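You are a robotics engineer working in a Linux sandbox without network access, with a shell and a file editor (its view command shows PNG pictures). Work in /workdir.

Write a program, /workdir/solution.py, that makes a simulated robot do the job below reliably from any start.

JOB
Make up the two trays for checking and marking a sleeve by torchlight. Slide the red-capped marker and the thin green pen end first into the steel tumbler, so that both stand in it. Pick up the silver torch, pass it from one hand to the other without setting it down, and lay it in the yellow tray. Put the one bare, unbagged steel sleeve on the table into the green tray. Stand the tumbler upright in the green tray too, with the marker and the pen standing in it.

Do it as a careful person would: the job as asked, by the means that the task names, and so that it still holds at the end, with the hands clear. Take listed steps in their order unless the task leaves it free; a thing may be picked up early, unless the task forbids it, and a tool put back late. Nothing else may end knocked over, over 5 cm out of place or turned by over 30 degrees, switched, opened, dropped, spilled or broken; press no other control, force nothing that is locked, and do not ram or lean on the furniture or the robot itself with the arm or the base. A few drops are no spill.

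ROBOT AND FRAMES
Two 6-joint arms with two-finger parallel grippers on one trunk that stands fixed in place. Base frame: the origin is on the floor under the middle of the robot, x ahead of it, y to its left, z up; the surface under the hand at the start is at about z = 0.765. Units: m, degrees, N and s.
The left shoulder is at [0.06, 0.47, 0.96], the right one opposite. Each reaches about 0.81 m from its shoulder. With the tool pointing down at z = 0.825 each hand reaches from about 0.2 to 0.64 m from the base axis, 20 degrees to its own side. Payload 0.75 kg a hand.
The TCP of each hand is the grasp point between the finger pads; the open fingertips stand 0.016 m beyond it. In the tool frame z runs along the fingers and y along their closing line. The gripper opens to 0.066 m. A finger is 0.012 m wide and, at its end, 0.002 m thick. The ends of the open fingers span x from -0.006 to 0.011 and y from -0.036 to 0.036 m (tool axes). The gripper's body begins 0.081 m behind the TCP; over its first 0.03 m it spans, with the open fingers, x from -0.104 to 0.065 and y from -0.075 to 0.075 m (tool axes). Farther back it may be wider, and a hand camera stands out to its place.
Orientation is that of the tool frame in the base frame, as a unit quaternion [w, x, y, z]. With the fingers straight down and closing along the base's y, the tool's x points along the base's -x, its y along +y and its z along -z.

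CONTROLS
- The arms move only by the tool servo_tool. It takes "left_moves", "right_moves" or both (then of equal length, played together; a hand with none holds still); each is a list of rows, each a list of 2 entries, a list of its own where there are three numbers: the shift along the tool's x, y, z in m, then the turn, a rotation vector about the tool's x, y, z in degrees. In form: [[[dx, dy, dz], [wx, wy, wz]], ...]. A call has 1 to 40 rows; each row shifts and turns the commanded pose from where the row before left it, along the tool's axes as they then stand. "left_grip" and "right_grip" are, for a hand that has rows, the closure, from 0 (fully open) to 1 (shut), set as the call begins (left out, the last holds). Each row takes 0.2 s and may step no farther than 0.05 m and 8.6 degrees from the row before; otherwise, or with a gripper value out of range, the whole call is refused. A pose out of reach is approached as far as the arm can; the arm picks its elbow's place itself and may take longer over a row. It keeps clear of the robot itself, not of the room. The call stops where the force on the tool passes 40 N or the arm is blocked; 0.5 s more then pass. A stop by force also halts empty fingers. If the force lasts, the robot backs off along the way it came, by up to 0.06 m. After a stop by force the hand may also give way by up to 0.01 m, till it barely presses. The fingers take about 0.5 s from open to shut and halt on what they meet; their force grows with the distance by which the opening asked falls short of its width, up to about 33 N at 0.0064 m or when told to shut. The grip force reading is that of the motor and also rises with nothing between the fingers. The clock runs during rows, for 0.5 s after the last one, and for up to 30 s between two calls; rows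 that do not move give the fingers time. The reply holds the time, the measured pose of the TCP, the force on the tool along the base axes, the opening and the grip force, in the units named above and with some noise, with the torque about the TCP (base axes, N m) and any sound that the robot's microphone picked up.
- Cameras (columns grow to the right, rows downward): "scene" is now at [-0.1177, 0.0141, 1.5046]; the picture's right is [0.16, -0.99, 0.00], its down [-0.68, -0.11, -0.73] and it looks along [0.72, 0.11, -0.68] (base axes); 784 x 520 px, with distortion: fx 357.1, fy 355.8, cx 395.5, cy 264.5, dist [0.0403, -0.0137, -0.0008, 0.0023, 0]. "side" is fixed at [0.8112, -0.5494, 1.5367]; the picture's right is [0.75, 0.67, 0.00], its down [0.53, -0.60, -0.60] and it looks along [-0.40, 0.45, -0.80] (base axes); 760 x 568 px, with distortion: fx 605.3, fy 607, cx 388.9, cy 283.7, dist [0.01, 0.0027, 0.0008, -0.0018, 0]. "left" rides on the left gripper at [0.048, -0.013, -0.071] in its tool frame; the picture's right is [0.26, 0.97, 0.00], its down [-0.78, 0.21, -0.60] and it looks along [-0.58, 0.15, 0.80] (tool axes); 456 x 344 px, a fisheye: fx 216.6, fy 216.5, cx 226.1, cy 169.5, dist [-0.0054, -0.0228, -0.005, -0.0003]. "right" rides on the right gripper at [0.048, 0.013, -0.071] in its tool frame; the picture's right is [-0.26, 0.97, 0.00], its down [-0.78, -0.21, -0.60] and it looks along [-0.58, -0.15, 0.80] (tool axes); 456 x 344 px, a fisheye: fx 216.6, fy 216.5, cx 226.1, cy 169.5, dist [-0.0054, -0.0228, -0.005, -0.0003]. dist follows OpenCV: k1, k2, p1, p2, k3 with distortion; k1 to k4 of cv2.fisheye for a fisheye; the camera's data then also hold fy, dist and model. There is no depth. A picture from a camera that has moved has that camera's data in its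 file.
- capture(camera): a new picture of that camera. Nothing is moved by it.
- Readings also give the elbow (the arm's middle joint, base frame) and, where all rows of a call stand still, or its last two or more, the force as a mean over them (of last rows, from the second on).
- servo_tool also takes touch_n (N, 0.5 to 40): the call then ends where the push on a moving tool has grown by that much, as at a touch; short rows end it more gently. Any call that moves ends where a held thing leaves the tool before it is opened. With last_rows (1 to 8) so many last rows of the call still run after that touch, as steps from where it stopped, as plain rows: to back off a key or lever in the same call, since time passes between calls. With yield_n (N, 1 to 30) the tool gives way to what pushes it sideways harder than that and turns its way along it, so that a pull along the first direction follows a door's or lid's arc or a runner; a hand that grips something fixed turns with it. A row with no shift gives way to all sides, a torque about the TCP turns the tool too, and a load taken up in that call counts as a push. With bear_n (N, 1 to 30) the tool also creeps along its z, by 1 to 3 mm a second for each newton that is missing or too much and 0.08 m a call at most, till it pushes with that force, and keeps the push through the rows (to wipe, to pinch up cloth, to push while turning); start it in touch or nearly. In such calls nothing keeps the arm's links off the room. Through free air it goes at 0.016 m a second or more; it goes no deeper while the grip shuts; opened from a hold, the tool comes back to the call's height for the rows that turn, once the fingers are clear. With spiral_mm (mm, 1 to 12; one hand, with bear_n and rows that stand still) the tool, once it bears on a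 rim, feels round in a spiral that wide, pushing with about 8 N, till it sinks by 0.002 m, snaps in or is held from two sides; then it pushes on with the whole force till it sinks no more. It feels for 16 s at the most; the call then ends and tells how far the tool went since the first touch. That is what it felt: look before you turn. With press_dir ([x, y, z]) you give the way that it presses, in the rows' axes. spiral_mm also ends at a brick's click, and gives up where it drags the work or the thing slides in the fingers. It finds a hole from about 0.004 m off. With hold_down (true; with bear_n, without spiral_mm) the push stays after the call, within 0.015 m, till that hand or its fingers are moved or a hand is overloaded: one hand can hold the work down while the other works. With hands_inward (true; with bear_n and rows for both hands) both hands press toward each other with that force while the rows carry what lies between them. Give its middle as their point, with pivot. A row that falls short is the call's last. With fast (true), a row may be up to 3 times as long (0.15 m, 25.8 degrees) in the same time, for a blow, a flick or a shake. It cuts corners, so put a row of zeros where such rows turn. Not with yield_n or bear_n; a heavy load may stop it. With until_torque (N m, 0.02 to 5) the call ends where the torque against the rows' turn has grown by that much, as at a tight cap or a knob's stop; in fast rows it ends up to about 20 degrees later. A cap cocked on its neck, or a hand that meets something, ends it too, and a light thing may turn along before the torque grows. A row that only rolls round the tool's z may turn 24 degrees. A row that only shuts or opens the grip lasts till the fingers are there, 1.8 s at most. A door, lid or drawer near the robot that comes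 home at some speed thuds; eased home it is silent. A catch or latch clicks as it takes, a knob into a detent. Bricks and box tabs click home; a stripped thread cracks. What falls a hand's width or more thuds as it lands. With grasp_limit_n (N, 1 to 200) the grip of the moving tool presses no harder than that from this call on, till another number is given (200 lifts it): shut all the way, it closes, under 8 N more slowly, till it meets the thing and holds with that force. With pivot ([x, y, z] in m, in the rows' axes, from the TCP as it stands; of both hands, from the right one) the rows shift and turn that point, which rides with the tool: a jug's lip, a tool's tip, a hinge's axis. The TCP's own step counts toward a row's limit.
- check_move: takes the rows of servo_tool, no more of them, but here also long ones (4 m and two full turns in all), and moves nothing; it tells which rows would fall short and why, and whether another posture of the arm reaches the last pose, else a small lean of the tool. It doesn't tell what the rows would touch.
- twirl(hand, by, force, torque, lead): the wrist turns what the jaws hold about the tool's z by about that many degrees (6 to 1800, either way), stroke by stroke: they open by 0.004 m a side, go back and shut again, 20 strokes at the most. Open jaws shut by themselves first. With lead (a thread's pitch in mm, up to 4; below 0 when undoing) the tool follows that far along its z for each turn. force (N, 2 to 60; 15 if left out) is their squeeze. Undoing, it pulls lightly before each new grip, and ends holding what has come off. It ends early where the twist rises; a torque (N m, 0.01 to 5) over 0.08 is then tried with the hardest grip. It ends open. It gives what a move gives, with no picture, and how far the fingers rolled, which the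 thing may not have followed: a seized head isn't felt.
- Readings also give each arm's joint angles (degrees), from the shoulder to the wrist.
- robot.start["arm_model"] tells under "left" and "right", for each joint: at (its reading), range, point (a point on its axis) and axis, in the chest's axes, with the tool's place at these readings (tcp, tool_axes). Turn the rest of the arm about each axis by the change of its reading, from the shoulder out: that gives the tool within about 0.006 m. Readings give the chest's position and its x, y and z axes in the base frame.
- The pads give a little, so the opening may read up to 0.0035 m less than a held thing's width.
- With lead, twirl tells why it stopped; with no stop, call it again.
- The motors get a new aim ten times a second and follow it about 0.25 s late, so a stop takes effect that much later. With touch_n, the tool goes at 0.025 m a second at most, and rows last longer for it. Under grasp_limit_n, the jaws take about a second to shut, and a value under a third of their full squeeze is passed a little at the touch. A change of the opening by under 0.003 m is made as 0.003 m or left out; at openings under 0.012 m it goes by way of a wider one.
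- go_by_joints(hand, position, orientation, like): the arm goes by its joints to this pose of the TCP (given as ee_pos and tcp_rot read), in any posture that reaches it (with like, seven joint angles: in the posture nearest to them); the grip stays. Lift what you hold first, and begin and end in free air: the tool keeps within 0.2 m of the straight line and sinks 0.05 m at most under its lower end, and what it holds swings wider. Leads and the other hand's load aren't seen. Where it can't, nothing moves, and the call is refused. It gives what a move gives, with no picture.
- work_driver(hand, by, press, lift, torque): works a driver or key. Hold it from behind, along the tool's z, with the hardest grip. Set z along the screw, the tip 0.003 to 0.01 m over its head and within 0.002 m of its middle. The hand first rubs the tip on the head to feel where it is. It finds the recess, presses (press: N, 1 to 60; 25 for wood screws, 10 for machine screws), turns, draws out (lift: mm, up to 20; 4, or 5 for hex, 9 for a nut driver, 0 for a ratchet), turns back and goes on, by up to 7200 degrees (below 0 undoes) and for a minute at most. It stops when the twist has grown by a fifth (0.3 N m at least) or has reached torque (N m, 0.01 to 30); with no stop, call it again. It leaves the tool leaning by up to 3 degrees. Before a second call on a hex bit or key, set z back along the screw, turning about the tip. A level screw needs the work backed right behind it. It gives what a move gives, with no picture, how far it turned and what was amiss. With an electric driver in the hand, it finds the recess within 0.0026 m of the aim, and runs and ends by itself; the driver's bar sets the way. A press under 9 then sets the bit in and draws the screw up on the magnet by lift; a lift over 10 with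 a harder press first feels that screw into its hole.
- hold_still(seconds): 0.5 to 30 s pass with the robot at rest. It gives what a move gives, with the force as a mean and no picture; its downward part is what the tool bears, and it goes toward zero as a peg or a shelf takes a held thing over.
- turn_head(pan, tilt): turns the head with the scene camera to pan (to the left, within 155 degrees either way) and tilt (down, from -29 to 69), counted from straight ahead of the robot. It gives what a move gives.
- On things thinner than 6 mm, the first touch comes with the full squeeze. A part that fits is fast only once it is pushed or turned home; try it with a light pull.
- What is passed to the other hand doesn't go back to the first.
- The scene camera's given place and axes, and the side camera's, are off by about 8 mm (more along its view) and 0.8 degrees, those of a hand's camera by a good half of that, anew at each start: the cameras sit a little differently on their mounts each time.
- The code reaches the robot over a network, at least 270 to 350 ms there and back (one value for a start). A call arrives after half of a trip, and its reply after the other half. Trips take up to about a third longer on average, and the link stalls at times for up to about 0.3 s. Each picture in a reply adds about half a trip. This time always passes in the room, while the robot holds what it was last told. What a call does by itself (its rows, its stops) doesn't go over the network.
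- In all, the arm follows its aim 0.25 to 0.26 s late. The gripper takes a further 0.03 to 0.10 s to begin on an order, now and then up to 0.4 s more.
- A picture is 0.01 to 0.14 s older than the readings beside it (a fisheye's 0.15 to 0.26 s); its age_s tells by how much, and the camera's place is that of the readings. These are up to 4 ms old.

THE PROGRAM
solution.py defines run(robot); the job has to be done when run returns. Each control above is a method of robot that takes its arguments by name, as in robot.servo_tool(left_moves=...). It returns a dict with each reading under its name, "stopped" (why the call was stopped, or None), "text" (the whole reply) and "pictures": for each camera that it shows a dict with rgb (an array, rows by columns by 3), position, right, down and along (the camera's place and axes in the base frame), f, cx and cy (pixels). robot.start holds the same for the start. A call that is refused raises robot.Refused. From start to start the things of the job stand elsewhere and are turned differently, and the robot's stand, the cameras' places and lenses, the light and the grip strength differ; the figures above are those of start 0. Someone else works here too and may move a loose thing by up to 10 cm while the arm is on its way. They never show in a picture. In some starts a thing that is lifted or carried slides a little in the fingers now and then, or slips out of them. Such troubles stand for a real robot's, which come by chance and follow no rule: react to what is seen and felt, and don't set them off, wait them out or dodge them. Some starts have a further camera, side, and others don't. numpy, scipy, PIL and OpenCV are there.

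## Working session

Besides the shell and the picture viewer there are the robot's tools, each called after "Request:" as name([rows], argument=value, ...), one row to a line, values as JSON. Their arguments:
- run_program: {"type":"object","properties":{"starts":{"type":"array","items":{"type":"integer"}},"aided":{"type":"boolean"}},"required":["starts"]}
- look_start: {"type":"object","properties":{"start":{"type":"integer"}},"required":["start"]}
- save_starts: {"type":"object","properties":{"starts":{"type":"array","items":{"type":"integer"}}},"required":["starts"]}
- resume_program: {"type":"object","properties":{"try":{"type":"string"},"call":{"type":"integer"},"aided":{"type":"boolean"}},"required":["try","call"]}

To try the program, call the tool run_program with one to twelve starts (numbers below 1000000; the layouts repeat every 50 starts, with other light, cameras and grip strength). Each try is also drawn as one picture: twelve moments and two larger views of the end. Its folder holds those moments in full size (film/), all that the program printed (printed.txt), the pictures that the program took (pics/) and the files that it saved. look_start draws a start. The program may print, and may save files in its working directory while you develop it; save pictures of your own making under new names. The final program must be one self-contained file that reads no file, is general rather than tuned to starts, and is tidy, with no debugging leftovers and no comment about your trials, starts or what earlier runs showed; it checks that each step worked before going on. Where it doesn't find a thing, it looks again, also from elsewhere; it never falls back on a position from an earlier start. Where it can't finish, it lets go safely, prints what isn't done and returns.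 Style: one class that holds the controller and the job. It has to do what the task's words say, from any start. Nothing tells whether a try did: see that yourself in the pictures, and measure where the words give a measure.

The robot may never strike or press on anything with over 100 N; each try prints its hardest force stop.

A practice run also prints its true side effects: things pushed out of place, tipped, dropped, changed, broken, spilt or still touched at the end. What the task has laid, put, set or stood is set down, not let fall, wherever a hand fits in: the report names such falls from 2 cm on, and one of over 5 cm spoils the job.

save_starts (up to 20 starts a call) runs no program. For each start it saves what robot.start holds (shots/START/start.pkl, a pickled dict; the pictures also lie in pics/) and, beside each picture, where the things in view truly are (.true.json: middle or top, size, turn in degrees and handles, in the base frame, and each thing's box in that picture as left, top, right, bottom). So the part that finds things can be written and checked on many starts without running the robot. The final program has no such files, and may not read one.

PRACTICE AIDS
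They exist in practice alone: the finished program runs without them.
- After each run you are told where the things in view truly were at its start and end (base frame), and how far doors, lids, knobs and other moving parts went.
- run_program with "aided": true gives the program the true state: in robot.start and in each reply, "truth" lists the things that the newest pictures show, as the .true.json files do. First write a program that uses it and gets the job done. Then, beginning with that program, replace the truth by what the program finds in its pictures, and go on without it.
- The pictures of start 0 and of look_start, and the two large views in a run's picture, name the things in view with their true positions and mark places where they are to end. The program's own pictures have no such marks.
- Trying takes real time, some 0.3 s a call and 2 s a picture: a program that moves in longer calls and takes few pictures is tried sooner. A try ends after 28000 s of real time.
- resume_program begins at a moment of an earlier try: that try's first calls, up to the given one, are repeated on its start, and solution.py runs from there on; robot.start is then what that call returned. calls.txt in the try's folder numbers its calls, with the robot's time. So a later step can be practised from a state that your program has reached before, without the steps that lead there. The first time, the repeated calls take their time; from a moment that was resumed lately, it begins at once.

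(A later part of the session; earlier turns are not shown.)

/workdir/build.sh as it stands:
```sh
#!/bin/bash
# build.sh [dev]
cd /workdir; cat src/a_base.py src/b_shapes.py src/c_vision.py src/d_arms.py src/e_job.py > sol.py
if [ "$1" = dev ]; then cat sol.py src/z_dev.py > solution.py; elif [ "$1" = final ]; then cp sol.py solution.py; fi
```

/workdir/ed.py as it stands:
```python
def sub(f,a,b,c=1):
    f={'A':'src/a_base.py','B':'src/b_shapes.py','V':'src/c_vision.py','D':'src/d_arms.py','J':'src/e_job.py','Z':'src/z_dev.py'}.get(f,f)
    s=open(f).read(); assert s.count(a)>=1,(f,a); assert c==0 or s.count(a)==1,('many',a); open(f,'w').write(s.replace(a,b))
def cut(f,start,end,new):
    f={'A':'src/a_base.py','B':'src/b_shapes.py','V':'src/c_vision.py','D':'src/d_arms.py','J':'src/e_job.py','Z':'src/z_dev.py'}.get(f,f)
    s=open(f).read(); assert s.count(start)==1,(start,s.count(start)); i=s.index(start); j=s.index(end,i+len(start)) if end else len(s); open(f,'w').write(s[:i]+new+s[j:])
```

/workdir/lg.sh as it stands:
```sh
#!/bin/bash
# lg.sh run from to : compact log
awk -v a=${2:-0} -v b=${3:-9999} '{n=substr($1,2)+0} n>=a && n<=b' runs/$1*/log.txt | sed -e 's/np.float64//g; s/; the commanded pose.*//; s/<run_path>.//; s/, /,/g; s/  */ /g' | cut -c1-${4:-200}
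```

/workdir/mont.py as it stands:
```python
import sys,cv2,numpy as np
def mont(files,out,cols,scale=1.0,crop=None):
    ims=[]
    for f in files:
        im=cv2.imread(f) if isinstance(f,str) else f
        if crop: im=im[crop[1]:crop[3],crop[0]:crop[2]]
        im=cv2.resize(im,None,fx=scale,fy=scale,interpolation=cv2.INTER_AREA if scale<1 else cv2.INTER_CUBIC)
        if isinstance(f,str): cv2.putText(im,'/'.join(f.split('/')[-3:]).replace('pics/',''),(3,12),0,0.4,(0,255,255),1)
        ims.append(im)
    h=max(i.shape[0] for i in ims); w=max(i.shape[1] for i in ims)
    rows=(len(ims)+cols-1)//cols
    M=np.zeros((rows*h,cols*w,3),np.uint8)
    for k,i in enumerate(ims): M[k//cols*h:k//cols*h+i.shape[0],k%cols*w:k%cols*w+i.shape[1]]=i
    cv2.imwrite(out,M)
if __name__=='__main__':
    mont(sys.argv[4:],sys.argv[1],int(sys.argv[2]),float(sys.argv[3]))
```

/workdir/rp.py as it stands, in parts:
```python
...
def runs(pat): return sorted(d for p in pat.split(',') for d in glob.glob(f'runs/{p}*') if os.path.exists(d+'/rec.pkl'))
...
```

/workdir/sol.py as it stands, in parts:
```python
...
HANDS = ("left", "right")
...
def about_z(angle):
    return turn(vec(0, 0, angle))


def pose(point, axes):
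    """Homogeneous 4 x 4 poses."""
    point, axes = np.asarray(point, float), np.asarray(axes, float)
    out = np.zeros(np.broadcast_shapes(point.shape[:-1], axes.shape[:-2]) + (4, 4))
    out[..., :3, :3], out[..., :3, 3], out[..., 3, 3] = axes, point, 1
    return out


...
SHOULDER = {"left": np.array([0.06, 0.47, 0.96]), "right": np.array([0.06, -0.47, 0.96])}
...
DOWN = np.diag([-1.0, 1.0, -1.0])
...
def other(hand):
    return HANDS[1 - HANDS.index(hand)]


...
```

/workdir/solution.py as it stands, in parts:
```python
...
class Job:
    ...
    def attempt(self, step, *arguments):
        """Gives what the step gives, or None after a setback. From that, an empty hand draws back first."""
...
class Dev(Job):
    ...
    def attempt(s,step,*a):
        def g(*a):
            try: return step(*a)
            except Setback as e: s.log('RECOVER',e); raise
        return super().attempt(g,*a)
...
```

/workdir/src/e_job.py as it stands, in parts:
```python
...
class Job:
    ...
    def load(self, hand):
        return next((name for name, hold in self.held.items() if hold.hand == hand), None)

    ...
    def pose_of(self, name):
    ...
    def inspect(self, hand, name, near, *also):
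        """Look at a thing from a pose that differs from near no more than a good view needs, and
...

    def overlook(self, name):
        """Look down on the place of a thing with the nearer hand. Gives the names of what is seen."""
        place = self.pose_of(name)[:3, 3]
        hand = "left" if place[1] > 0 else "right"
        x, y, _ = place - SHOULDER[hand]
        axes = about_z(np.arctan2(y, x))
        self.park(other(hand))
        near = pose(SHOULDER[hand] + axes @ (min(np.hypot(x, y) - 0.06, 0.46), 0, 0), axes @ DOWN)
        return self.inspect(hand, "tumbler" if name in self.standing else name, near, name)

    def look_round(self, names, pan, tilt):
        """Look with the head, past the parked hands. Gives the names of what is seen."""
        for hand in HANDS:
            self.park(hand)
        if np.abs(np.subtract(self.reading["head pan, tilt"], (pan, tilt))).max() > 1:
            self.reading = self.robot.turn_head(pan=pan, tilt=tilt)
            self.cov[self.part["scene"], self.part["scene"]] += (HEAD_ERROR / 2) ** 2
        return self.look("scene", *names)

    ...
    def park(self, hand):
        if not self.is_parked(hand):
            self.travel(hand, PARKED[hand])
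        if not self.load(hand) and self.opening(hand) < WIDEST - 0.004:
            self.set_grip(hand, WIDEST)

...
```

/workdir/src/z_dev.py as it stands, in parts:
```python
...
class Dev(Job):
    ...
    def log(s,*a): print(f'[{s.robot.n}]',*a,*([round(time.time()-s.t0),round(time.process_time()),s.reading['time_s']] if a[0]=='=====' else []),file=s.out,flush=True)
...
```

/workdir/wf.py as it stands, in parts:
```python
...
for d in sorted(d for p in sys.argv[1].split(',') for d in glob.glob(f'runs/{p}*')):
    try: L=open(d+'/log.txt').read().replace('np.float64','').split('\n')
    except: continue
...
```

```bash
cd /workdir && grep -n "=====\|RECOVER" runs/026_start121/log.txt | cut -c1-120; grep -B3 -A3 "left the tool" runs/026_start121/log.txt | sed -e 's/np.float64//g; s/, /,/g; s/  */ /g' | cut -c1-190
```

```text
9:[4] ===== marker 67 21 10.2
64:[28] ===== pen 204 28 87.4
129:[54] ===== torch 305 35 152.8
225:[94] ===== sleeve 448 46 249.4
352:[141] ===== tumbler 635 60 349.4
390:[152] RECOVER the right hand closed to 0.018 m on the tumbler
431:[167] RECOVER the right hand closed to 0.015 m on the tumbler
535:[210] RECOVER the left hand was stopped in row 13 (left hand): the held thing left the tool; the commanded pose is n
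570:[227] RECOVER the right hand was stopped in row 9 (right hand): the held thing left the tool; the commanded pose is 
573:[229] ===== marker 1000 87 571.5
624:[254] ===== pen 1132 94 630.6
658:[265] RECOVER the right hand was stopped in row 9 (right hand): the held thing left the tool; the commanded pose is 
720:[296] ===== tumbler 1357 105 737.9
757:[308] RECOVER the tumbler does not sit in the left hand as planned
[209] tumbler ok [(0.55,0.54,2.4),(0.43,0.65,3.6)] est-true [-2.5,3.2,0.1] tilt 4 held [43.5,-23.9,77.8] axis [-0.456,-0.088,-0.885]
[209] pen ok [] 9.37 est-true [-9.3,0.9,1.1] tilt 90
[210] travel left [0.528,0.083,0.911] err [-34.9,-10.9,1.3] [6.4,11.1,-15.9] q [-48.0,33.0,77.0,27.0,46.0,-56.0] F [-1.2,1.3,-0.6] w 0.0 25.8
[210] RECOVER the left hand was stopped in row 13 (left hand): the held thing left the tool; the commanded pose is now the measured one
[211] grip left 0.02 -> 0.02 0.2 F [-1.9,2.1,-0.1]
[212] slide left [0.464,0.078,0.953] err [-0.4,1.0,-5.1] [0.5,0.3,0.1] q [-50.0,26.0,81.0,27.0,50.0,-56.0] F [12.9,-14.4,-3.5] w 0.02 0.2
[213] travel left [0.28,0.47,1.06] err [0.1,-0.0,4.9] [-0.4,-1.5,-0.4] q [1.0,-27.0,115.0,-3.0,92.0,-1.0] F [11.9,-0.9,5.9] w 0.02 0.0
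--
[226] LOOK right () d [-0.7,1.5,2.6] e [0.4,-2.9,0.4]
[226] tumbler ok [(0.76,0.43,2.6),(0.79,0.43,1.1)] est-true [-0.6,-0.9,3.4] tilt 84 held [28.1,0.4,13.4] axis [-0.799,0.003,-0.602] TIPPED
[227] slide right [0.502,0.039,0.843] err [-1.3,-0.7,-4.3] [-0.2,0.3,-0.1] q [45.0,54.0,52.0,19.0,43.0,127.0] F [12.0,12.3,0.8] w 0.0 25.4
[227] RECOVER the right hand was stopped in row 9 (right hand): the held thing left the tool; the commanded pose is now the measured one
[228] grip right 0.02 -> 0.02 0.1 F [-9.0,-8.9,-0.6]
[229] slide right [0.488,0.011,0.879] err [-1.4,-2.1,-6.4] [-0.6,0.4,0.2] q [44.0,45.0,63.0,20.0,43.0,125.0] F [18.4,18.9,-4.0] w 0.02 0.1
[229] ===== marker 1000 87 571.5
--
[264] marker MISS [] est-true [-8.8,1.8,-0.3] tilt 85
[264] pen ok [(0.72,0.49,1.4),(0.53,0.51,1.1)] est-true [0.3,-0.2,3.4] tilt 143 held [46.1,-0.6,23.7] axis [0.943,-0.009,0.332]
[265] slide right [0.471,-0.146,0.833] err [-1.4,-0.8,-3.9] [-0.4,0.4,-0.2] q [33.0,35.0,85.0,18.0,49.0,126.0] F [-4.2,-2.0,-0.4] w 0.0 25.7
[265] RECOVER the right hand was stopped in row 9 (right hand): the held thing left the tool; the commanded pose is now the measured one
[266] grip right 0.02 -> 0.02 0.1 F [-4.3,-1.0,-0.9]
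[267] slide right [0.466,-0.162,0.877] err [-1.5,-0.6,-5.5] [-0.7,0.5,-0.0] q [32.0,30.0,86.0,17.0,55.0,127.0] F [14.9,10.1,-5.1] w 0.02 0.0
[268] travel right [0.28,-0.47,1.06] err [-1.5,-0.4,4.2] [0.1,-1.5,0.0] q [-1.0,-27.0,114.0,1.0,92.0,0.0] F [11.3,1.6,4.7] w 0.02 0.0
```

```bash
cd /workdir && python mont.py v/a.png 2 0.8 runs/026_start120/o209_left.jpg runs/026_start120/o211_left.jpg runs/026_start120/o237_left.jpg runs/026_start120/o263_left.jpg; grep -n "STANDS" src/b_shapes.py
```

```text
166:STANDS = {"marker": 1.6, "pen": 3.3}
```

View /workdir/runs/026_start121/film.png

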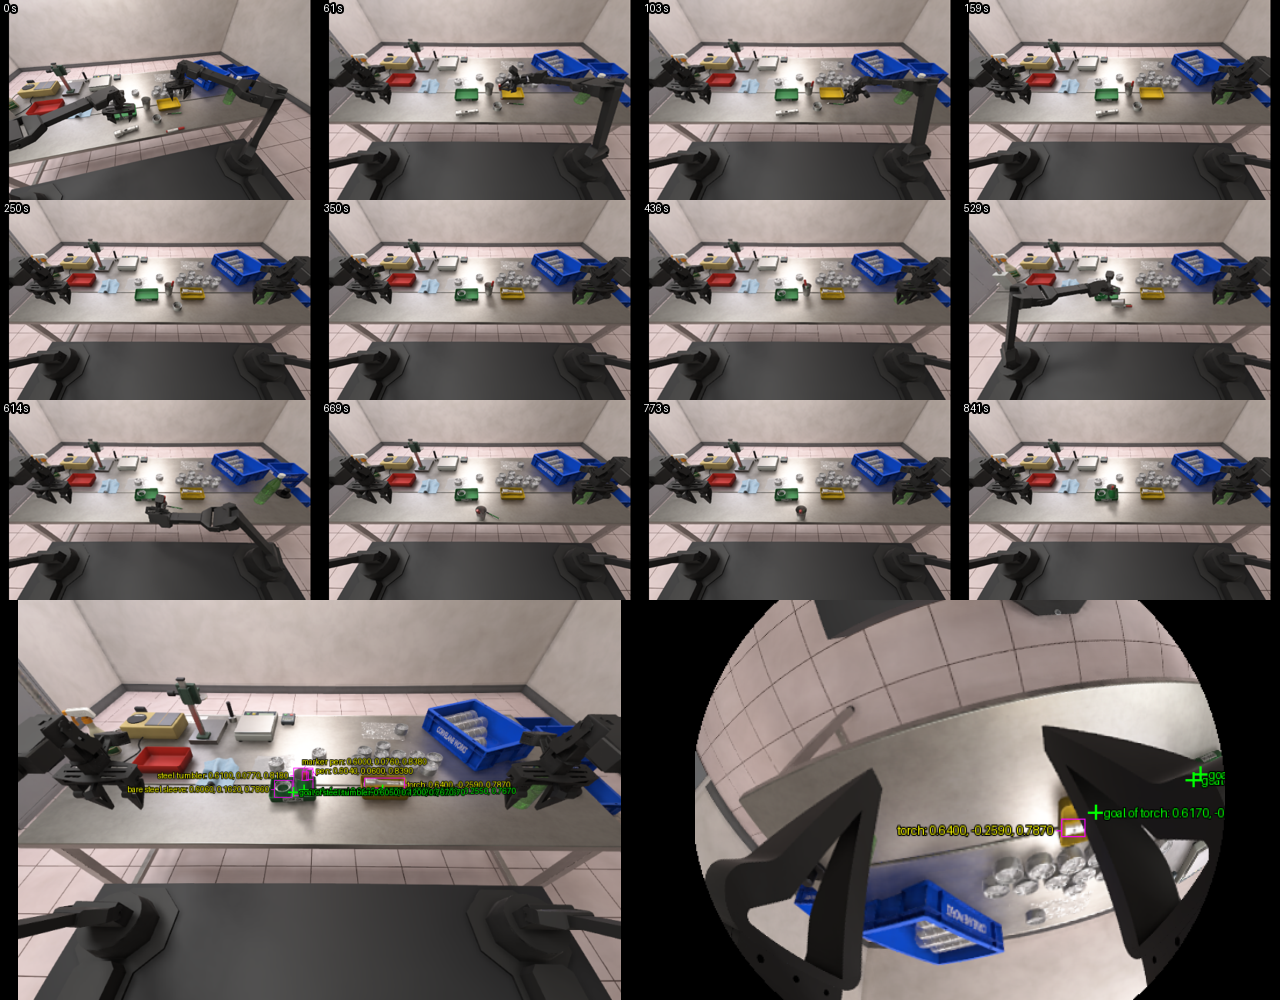

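View /workdir/v/a.png

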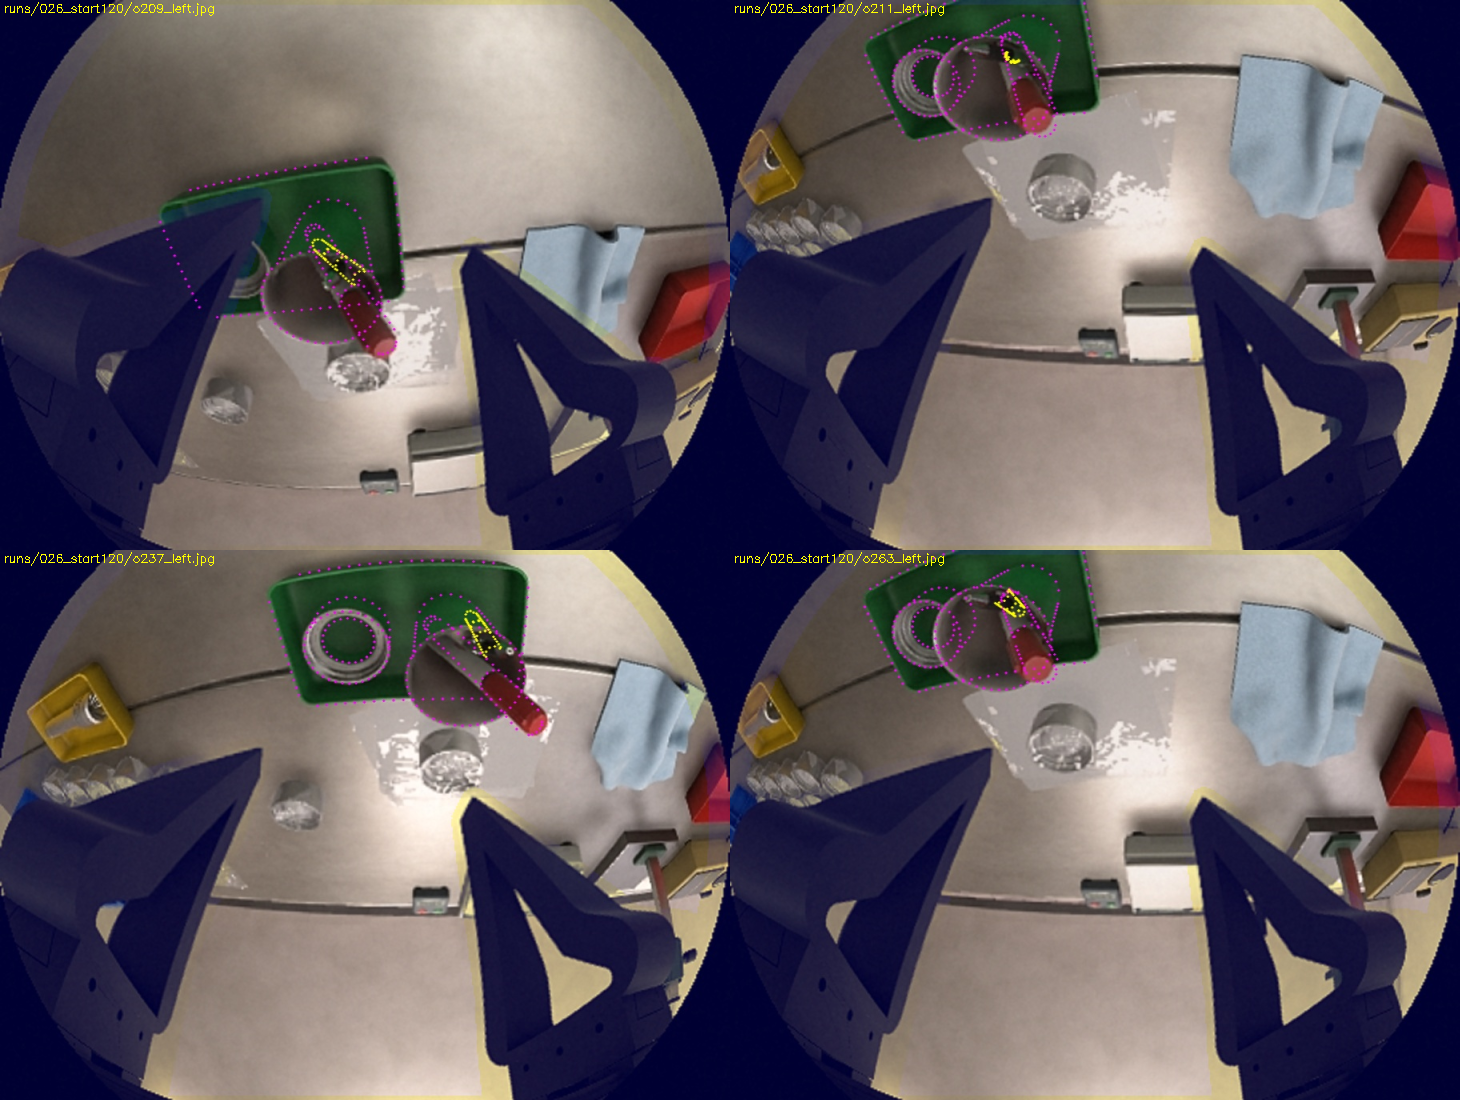

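```bash
cd /workdir && python - <<'E'
from ed import *
cut('J','    def overlook(self, name):','    def look_round(','''    def overlook(self, name):
        """Look down on the place of a thing with the nearer hand and, if it does not show, with the other.
        Gives the names of what is seen."""
        place, seen = self.pose_of(name)[:3, 3], set()
        for hand in sorted(HANDS, key=lambda hand: np.linalg.norm(place - SHOULDER[hand])):
            if name not in seen:
                x, y, _ = place - SHOULDER[hand]
                axes = about_z(np.arctan2(y, x))
                self.park(other(hand))
                near = pose(SHOULDER[hand] + axes @ (min(np.hypot(x, y) - 0.06, 0.46), 0, 0), axes @ DOWN)
                seen |= self.inspect(hand, "tumbler" if name in self.standing else name, near, name)
        return seen

''')
E
cat exp_tail.py; cat exp1.py; sed -n 204,210p runs/026_start120/calls.txt
```

```text
# ---- experiment
import glob,json
def restore(robot,d,n):
    j=Dev(robot); R={r['n']:r for r in pickle.load(open(f'/workdir/runs/{d}/rec.pkl','rb'))}
    for k,v in pickle.loads(R[n]['before']).items():
        if k!='reading': setattr(j,k,v)
    P={}
    for h in HANDS:
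        f=f'/workdir/runs/{d}/pics/000_{h}.'; p=json.load(open(f+'json')); p={k:np.array(v) if isinstance(v,list) else v for k,v in p.items()}; p['rgb']=cv2.imread(f+'png')[...,::-1].copy(); P[h]=p
    j.robot.start=dict(robot.start,pictures=P); j.lens=P; j.robot.n=n
    return j
def run(robot):
    j=restore(robot,*RESUME)
    try: experiment(j)
    except Exception: j.log(traceback.format_exc()); print(traceback.format_exc()[-700:])
    pickle.dump(j.rec,open('rec.pkl','wb'))

RESUME=('020_start67',73)
def experiment(j):
    h=j.held['torch']; h.seen=True; h.tries=0
    j.reading=j.robot.hold_still(seconds=0.5)
    j.attempt(j.check_hold,'torch'); j.log('seen',h.seen); h.tries=1
    j.recover('right')
    for k in range(8):
        if 'torch' in j.checked: break
        j.attempt(j.advance,'torch')
    print(j.checked)
204 495.8 s servo_tool
205 497.0 s servo_tool
206 497.3 s capture
207 499.1 s capture
208 504.9 s servo_tool
209 505.2 s capture
210 508.1 s servo_tool
```

```bash
cd /workdir && cat > exp1.py <<'E'

RESUME=('026_start120',207)
def experiment(j):
    j.reading=j.robot.hold_still(seconds=0.5)
    if 'head pan, tilt' not in j.reading: print('no head')
    j.attempt(j.check_all)
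    print(j.checked)
E
./build.sh dev; cat exp_tail.py exp1.py >> solution.py
```

```text
(no output)
```

Request:
resume_program(try="026_start120", call=206, aided=true)

```text
start 120: the program ran to its end; ended at 568 s after 30 calls; force stops 0; side effects: none; picture: runs/027_start120/film.png
truly, at the start (base frame, m): marker pen middle [0.396, -0.182, 0.774], turned 89.0 degrees; tumbler top [0.602, -0.015, 0.769], turned -155.0 degrees; pen middle [0.461, -0.207, 0.77], turned -112.0 degrees; torch middle [0.385, 0.225, 0.787], turned -56.0 degrees; yellow sample tray top [0.57, -0.2, 0.767], turned 90.0 degrees; bare steel sleeve middle [0.426, -0.002, 0.782], turned -173.0 degrees; green bore-ok tray top [0.56, 0.22, 0.767], turned 90.0 degrees; steel tumbler middle [0.602, -0.015, 0.814], turned -155.0 degrees; green bore-ok tray middle [0.56, 0.22, 0.782], turned 90.0 degrees; yellow sample tray middle [0.57, -0.2, 0.782], turned 90.0 degrees
truly, at the end (base frame, m): marker pen middle [0.569, 0.268, 0.838], turned 92.0 degrees; tumbler top [0.562, 0.259, 0.773], turned 172.0 degrees; pen middle [0.55, 0.272, 0.837], turned 178.0 degrees; torch middle [0.566, -0.21, 0.785], turned 91.0 degrees; yellow sample tray top [0.57, -0.207, 0.767], turned 90.0 degrees; bare steel sleeve middle [0.564, 0.175, 0.786], turned -140.0 degrees; green bore-ok tray top [0.56, 0.22, 0.767], turned 90.0 degrees; steel tumbler middle [0.562, 0.259, 0.818], turned 172.0 degrees; lid middle [0.5, -0.72, 1.013], turned 90.0 degrees; green water bottle middle [0.5, -0.72, 0.891], turned 90.0 degrees; bagged steel sleeve middle [0.69, -0.425, 0.783], turned 53.0 degrees; bagged steel sleeve middle [0.703, -0.345, 0.783], turned 34.0 degrees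; bagged steel sleeve middle [0.753, -0.465, 0.783], turned -113.0 degrees; yellow sample tray middle [0.57, -0.207, 0.782], turned 90.0 degrees; bagged steel sleeve middle [0.768, -0.388, 0.783], turned 81.0 degrees; bagged steel sleeve middle [0.713, -0.265, 0.783], turned 112.0 degrees
{'marker', 'torch', 'tumbler', 'sleeve'}
```

```bash
cd /workdir && ./lg.sh 027_start120 207 222 170 | grep -v "green tray\|yellow tray \|sleeve \|torch "; ls runs/027_start120/*.jpg | head -20; python mont.py v/a.png 2 0.8 $(ls runs/027_start120/o*right.jpg | head -2) 
```

```text
[209] marker ok [(0.22,0.58,0.5),(0.16,0.92,0.8),(0.14,0.36,0.3),(0.13,0.54,0.3)] 8.2 est-true [-2.4,4.2,-3.1] tilt 93
[209] tumbler ok [(0.55,1.0,0.5)] est-true [-1.5,2.0,-0.5] tilt 0
[209] pen MISS [(0.0,0.29,0.0)] 0.7 est-true [-0.4,-1.7,-1.1] tilt 105
[210] travel left [0.486,0.296,0.96] err [-1.0,1.2,-3.9] [0.1,0.5,0.3] q [-23.0,22.0,79.0,3.0,80.0,-4.0] F [-16.3,8.6,-3.1] w 0.0661 0.0
[211] LOOK left ('tumbler','pen') d [0.1,-0.3,2.1] e [-3.8,-0.1,-1.5]
[211] marker ok [] 6.76 est-true [0.2,4.5,-3.1] tilt 93
[211] tumbler ok [(0.49,1.0,1.0)] est-true [1.2,2.2,-0.5] tilt 0
[211] pen MISS [] 0.2 est-true [2.2,-1.5,-1.1] tilt 105
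[212] travel left [0.566,0.336,1.0] err [-0.5,0.1,-2.7] [-0.1,0.6,-0.1] q [-15.0,21.0,76.0,-0.0,66.0,6.0] F [-0.7,0.2,-6.8] w 0.0661 0.0
[213] LOOK left ('tumbler','pen') d [1.9,2.2,3.9] e [-2.6,-1.1,-1.4]
[213] marker ok [] 4.68 est-true [-1.2,5.8,-3.2] tilt 93
[213] tumbler ok [(0.65,1.0,1.3)] est-true [2.3,3.0,-0.5] tilt 0
[213] pen MISS [] 0.74 est-true [3.4,-0.7,-1.1] tilt 105
[214] travel left [0.28,0.47,1.06] err [-2.1,-0.4,4.2] [-0.0,-1.8,0.0] q [-2.0,-27.0,115.0,3.0,92.0,-4.0] F [11.6,-1.7,6.8] w 0.0661 0.0
[215] travel right [0.354,-0.046,0.92] err [-1.0,1.4,-3.1] [0.3,0.5,0.0] q [54.0,34.0,66.0,5.0,79.0,-2.0] F [-6.0,-8.9,0.8] w 0.0661 0.1
[216] LOOK right ('tumbler','pen') d [4.5,0.1,-3.4] e [-2.7,-3.3,1.9]
[216] marker MISS [] est-true [45.1,-98.6,-3.2] tilt 93
[216] tumbler MISS [(0.32,0.86,0.6),(0.35,0.84,1.2),(0.35,0.87,2.9),(0.32,0.84,1.0)] est-true [48.6,-101.5,-0.5] tilt 0
[216] pen MISS [] est-true [49.6,-105.2,-1.1] tilt 105
[217] travel right [0.394,0.034,0.88] err [-2.3,-2.3,-0.8] [-0.3,0.2,0.0] q [55.0,41.0,65.0,4.0,55.0,-0.0] F [-12.6,-20.3,1.2] w 0.0661 0.1
[218] LOOK right ('tumbler','pen') d [-0.2,0.9,-4.1] e [-2.2,-3.4,2.3]
[218] marker MISS [] -1.14 est-true [88.3,-42.9,-7.2] tilt 93
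[218] tumbler ok [(0.59,0.84,3.9)] est-true [91.9,-45.7,-4.5] tilt 0
[218] pen MISS [] 0.31 est-true [111.8,-47.0,-0.6] tilt 105
[219] travel right [0.28,-0.47,1.06] err [0.1,0.2,2.6] [0.0,-1.1,-0.0] q [-1.0,-28.0,116.0,4.0,91.0,0.0] F [13.0,0.4,5.7] w 0.0661 0.0
[220] LOOK scene ('pen',) d [1.0,3.3,-9.9] e [0.1,-0.9,0.0]
[220] marker ok [] 8.08 est-true [-1.8,4.4,-3.1] tilt 93
[220] tumbler ok [(0.16,0.91,3.1),(0.55,1.0,0.2),(0.3,0.55,0.0),(0.54,1.0,1.2)] est-true [-0.7,2.0,-0.5] tilt 0
[220] pen MISS [] 0.52 est-true [19.1,0.7,3.4] tilt 105
[222] LOOK scene ('pen',) d [0.7,2.6,-10.1] e [-0.3,-0.8,-0.1]
[222] marker ok [] 8.84 est-true [-2.5,3.6,-3.1] tilt 93
[222] tumbler ok [(0.58,1.0,0.5)] est-true [-1.4,1.2,-0.5] tilt 0
[222] pen MISS [(0.06,0.21,0.0),(0.04,0.24,0.0),(0.0,0.35,0.0)] 1.55 est-true [-0.5,-2.6,-1.1] tilt 105
runs/027_start120/o209_scene.jpg
runs/027_start120/o211_left.jpg
runs/027_start120/o213_left.jpg
runs/027_start120/o216_right.jpg
runs/027_start120/o218_right.jpg
runs/027_start120/o220_scene.jpg
runs/027_start120/o222_scene.jpg
runs/027_start120/o224_scene.jpg
runs/027_start120/o226_left.jpg
runs/027_start120/o228_left.jpg
runs/027_start120/o230_left.jpg
runs/027_start120/o233_right.jpg
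runs/027_start120/o235_right.jpg
runs/027_start120/o237_right.jpg
```

View /workdir/v/a.png

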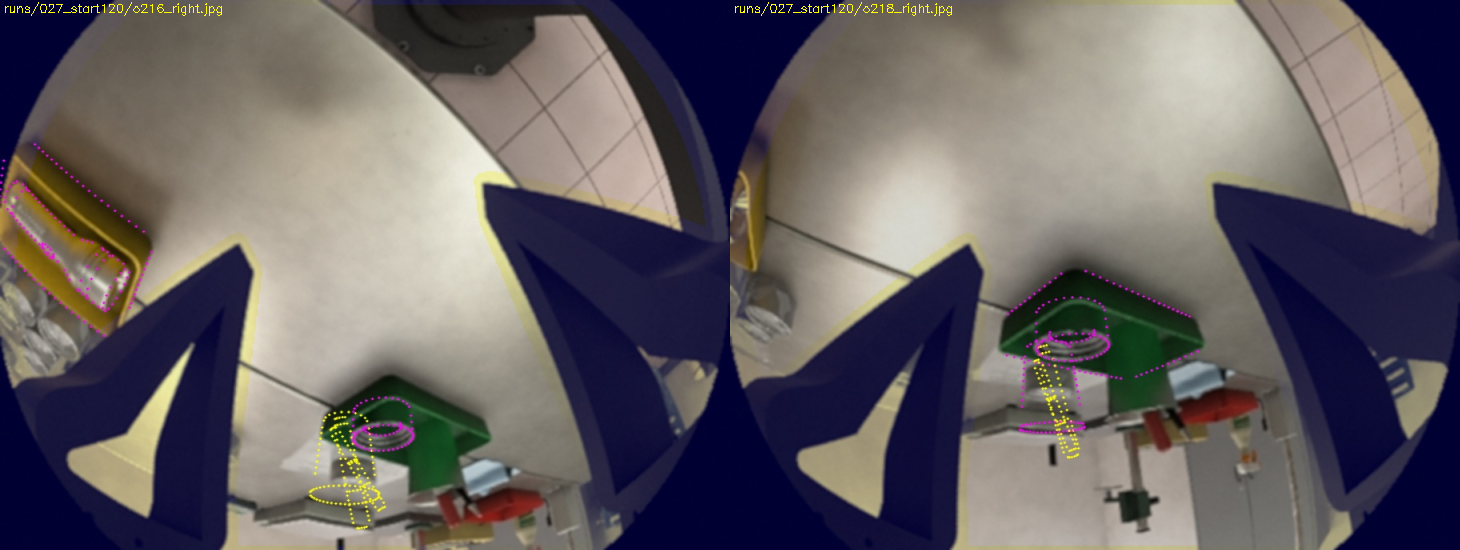

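```bash
cd /workdir && python - <<'E'
from ed import *
cut('J','    def overlook(self, name):','    def look_round(','''    def overlook(self, name):
        """Look down on the place of a thing with the nearer hand. Gives the names of what is seen."""
        place = self.pose_of(name)[:3, 3]
        hand = "left" if place[1] > 0 else "right"
        x, y, _ = place - SHOULDER[hand]
        axes = about_z(np.arctan2(y, x))
        self.park(other(hand))
        near = pose(SHOULDER[hand] + axes @ (min(np.hypot(x, y) - 0.06, 0.46), 0, 0), axes @ DOWN)
        return self.inspect(hand, "tumbler" if name in self.standing else name, near, name)

''')
E
cat > big.py <<'E'
import re,glob,sys,numpy as np
for d in sorted(d for p in sys.argv[1].split(',') for d in glob.glob(f'runs/{p}*')):
    try: L=open(d+'/log.txt').read().replace('np.float64','').split('\n')
    except: continue
    cam=None
    for l in L:
        m=re.match(r'\[(\d+)\] LOOK (\w+) (\(.*?\))',l)
        if m: cam=m.group(2); w=m.group(3)
        m=re.match(r'\[(\d+)\]\s+(\w+|\w+ tray) (ok|MISS) (\[.*?\]).*?est-true (\[.*?\])',l)
        if not m or 'held' in l: continue
        e=np.array(eval(m.group(5)))
        if np.hypot(*e[:2])>25 and m.group(4)!='[]': print(d[5:].replace('_start','_'),m.group(1),cam,w,m.group(2),m.group(3),m.group(4),e.round().tolist())
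E
python big.py 024,025,026 | sed 's/, /,/g' | cut -c1-170
```

```text
024_102 71 scene ('pen','tumbler') pen MISS [(0.08,0.78,0.2)] [1.0,34.0,-2.0]
024_105 107 scene ('sleeve','green tray') sleeve MISS [(0.08,1.0,2.4),(0.12,1.0,0.4),(0.08,1.0,1.4),(0.03,1.0,0.1)] [-81.0,7.0,0.0]
024_107 43 scene ('pen','tumbler') pen MISS [(-0.34,1.0,0.0),(0.31,1.0,1.2),(0.15,1.0,0.6)] [-48.0,14.0,0.0]
024_109 84 scene ('pen','tumbler') pen MISS [(-0.36,1.0,0.0)] [97.0,-80.0,764.0]
024_109 86 right ('pen','pen') pen MISS [(-0.32,1.0,0.0)] [97.0,-80.0,764.0]
024_109 88 right ('pen','pen') pen MISS [(-0.33,1.0,0.0)] [97.0,-80.0,764.0]
025_116 60 left ('pen',) torch MISS [(0.09,0.55,1.3)] [-38.0,-61.0,-3.0]
025_116 67 left () torch MISS [(0.04,0.52,2.5)] [-39.0,-61.0,-3.0]
025_118 56 scene ('pen','tumbler') pen MISS [(0.01,0.3,0.0)] [2.0,32.0,-5.0]
026_124 4 scene ('green tray','yellow tray') marker ok [(0.68,1.0,0.5),(0.69,1.0,4.5),(0.64,1.0,3.9),(0.69,1.0,0.8)] [28.0,-2.0,0.0]
026_124 4 scene ('green tray','yellow tray') tumbler ok [(0.6,1.0,0.2),(0.22,1.0,0.6),(0.2,1.0,1.1),(0.74,1.0,0.1)] [27.0,1.0,-0.0]
026_124 4 scene ('green tray','yellow tray') sleeve ok [(0.24,1.0,0.3),(0.35,1.0,0.5),(0.24,1.0,0.2),(0.51,1.0,0.1)] [26.0,1.0,0.0]
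026_124 4 scene ('green tray','yellow tray') pen ok [(0.41,1.0,0.7),(0.31,0.46,0.0),(0.3,0.45,0.0),(0.41,1.0,0.1)] [26.0,-0.0,0.0]
026_124 5 scene ('marker','tumbler') marker ok [(0.71,1.0,0.4)] [28.0,-2.0,0.0]
026_124 5 scene ('marker','tumbler') tumbler ok [(0.76,1.0,0.3)] [28.0,2.0,-0.0]
026_124 5 scene ('marker','tumbler') sleeve ok [(0.53,1.0,0.2)] [27.0,2.0,0.0]
026_124 5 scene ('marker','tumbler') pen ok [(0.41,1.0,0.1)] [26.0,0.0,0.0]
```

```bash
cd /workdir && cat > up.py <<'E'
from rp import *
import re
for d in runs('024,025,026'):
    R=pickle.load(open(d+'/rec.pkl','rb')); L=open(d+'/log.txt').read().replace('np.float64','')
    r=R[-1]; at=r['at']
    n=len(re.findall('closed to .* on the tumbler',L))
    # error of pen in the last look before a tumbler grasp
    i=L.find('===== tumbler'); S=L[i:]; j=S.find('grip left 0 ->'); k=S.find('grip right 0 ->'); j=min(x for x in (j,k) if x>0) if max(j,k)>0 else 0
    P=re.findall(r'pen (ok|MISS) \[.*?\] (\S+) est-true (\[.*?\])',S[:j]); M=re.findall(r'marker (ok|MISS) \[.*?\] (\S+) est-true (\[.*?\])',S[:j])
    e=lambda P: round(float(np.hypot(*eval(P[-1][2])[:2]))) if P else None
    print(d[5:].replace('_start','_'),'pen up' , 'dark ' if 'pen' in at and at['pen'][2,2]>0 else 'green','marker up','red  ' if 'marker' in at and at['marker'][2,2]>0 else 'white',n,'err',e(P),e(M),[p[1] for p in P[-2:]])
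E
python up.py
```

```text
024_100 pen up green marker up red   0 err 8 10 ['6.09', '4.91']
024_101 pen up dark  marker up white 0 err 4 12 ['2.69', '2.6']
024_102 pen up dark  marker up red   0 err 10 8 ['6.15', '4.06']
024_103 pen up green marker up red   1 err 15 10 ['2.29', '2.58']
024_104 pen up green marker up white 0 err 8 13 ['4.84', '4.14']
024_105 pen up green marker up red   0 err 8 9 ['6.64', '6.63']
024_106 pen up dark  marker up red   0 err 8 12 ['0.33', '1.58']
024_107 pen up green marker up white 0 err 1 6 ['0.07', '0.92']
024_108 pen up green marker up red   0 err 20 13 ['2.66', '5.84']
024_109 pen up green marker up red   0 err None 9 []
024_110 pen up green marker up white 0 err 4 8 ['10.82', '11.12']
024_111 pen up dark  marker up red   0 err 7 7 ['2.66', '3.11']
025_100 pen up dark  marker up red   0 err 10 1 ['4.37', '6.86']
025_109 pen up green marker up red   0 err 4 9 ['9.15', '9.21']
025_112 pen up dark  marker up white 0 err 2 6 ['7.77', '8.25']
025_113 pen up green marker up white 0 err 8 9 ['3.9', '5.95']
025_114 pen up green marker up red   0 err 9 9 ['0.0', '1.77']
025_115 pen up green marker up white 0 err 6 15 ['4.47', '4.62']
025_116 pen up green marker up red   0 err 1 14 ['2.76', '0.0']
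025_117 pen up green marker up red   0 err 3 5 ['1.85', '0.71']
025_118 pen up dark  marker up red   0 err 7 7 ['7.28', '7.23']
025_119 pen up green marker up white 0 err 4 16 ['3.49', '4.74']
025_120 pen up dark  marker up red   1 err 6 8 ['4.89', '4.93']
025_79 pen up dark  marker up red   0 err 11 7 ['2.86', '2.95']
026_120 pen up dark  marker up red   2 err 11 1 ['3.66', '4.44']
026_121 pen up dark  marker up red   2 err 3 10 ['1.68', '3.32']
026_122 pen up green marker up red   0 err 6 13 ['2.92', '0.57']
026_123 pen up green marker up red   0 err 9 4 ['1.4', '3.82']
026_124 pen up green marker up white 0 err 13 15 ['1.61', '6.19']
026_125 pen up dark  marker up red   0 err 3 8 ['3.31', '5.19']
026_126 pen up green marker up white 0 err 3 10 ['6.39', '6.46']
026_127 pen up green marker up white 0 err 14 14 ['2.17', '1.53']
026_128 pen up green marker up red   0 err 6 3 ['5.55', '5.92']
026_129 pen up dark  marker up white 0 err 8 12 ['3.29', '2.93']
026_130 pen up dark  marker up red   0 err 9 10 ['2.6', '2.81']
026_79 pen up dark  marker up red   0 err 7 13 ['3.2', '2.06']
```

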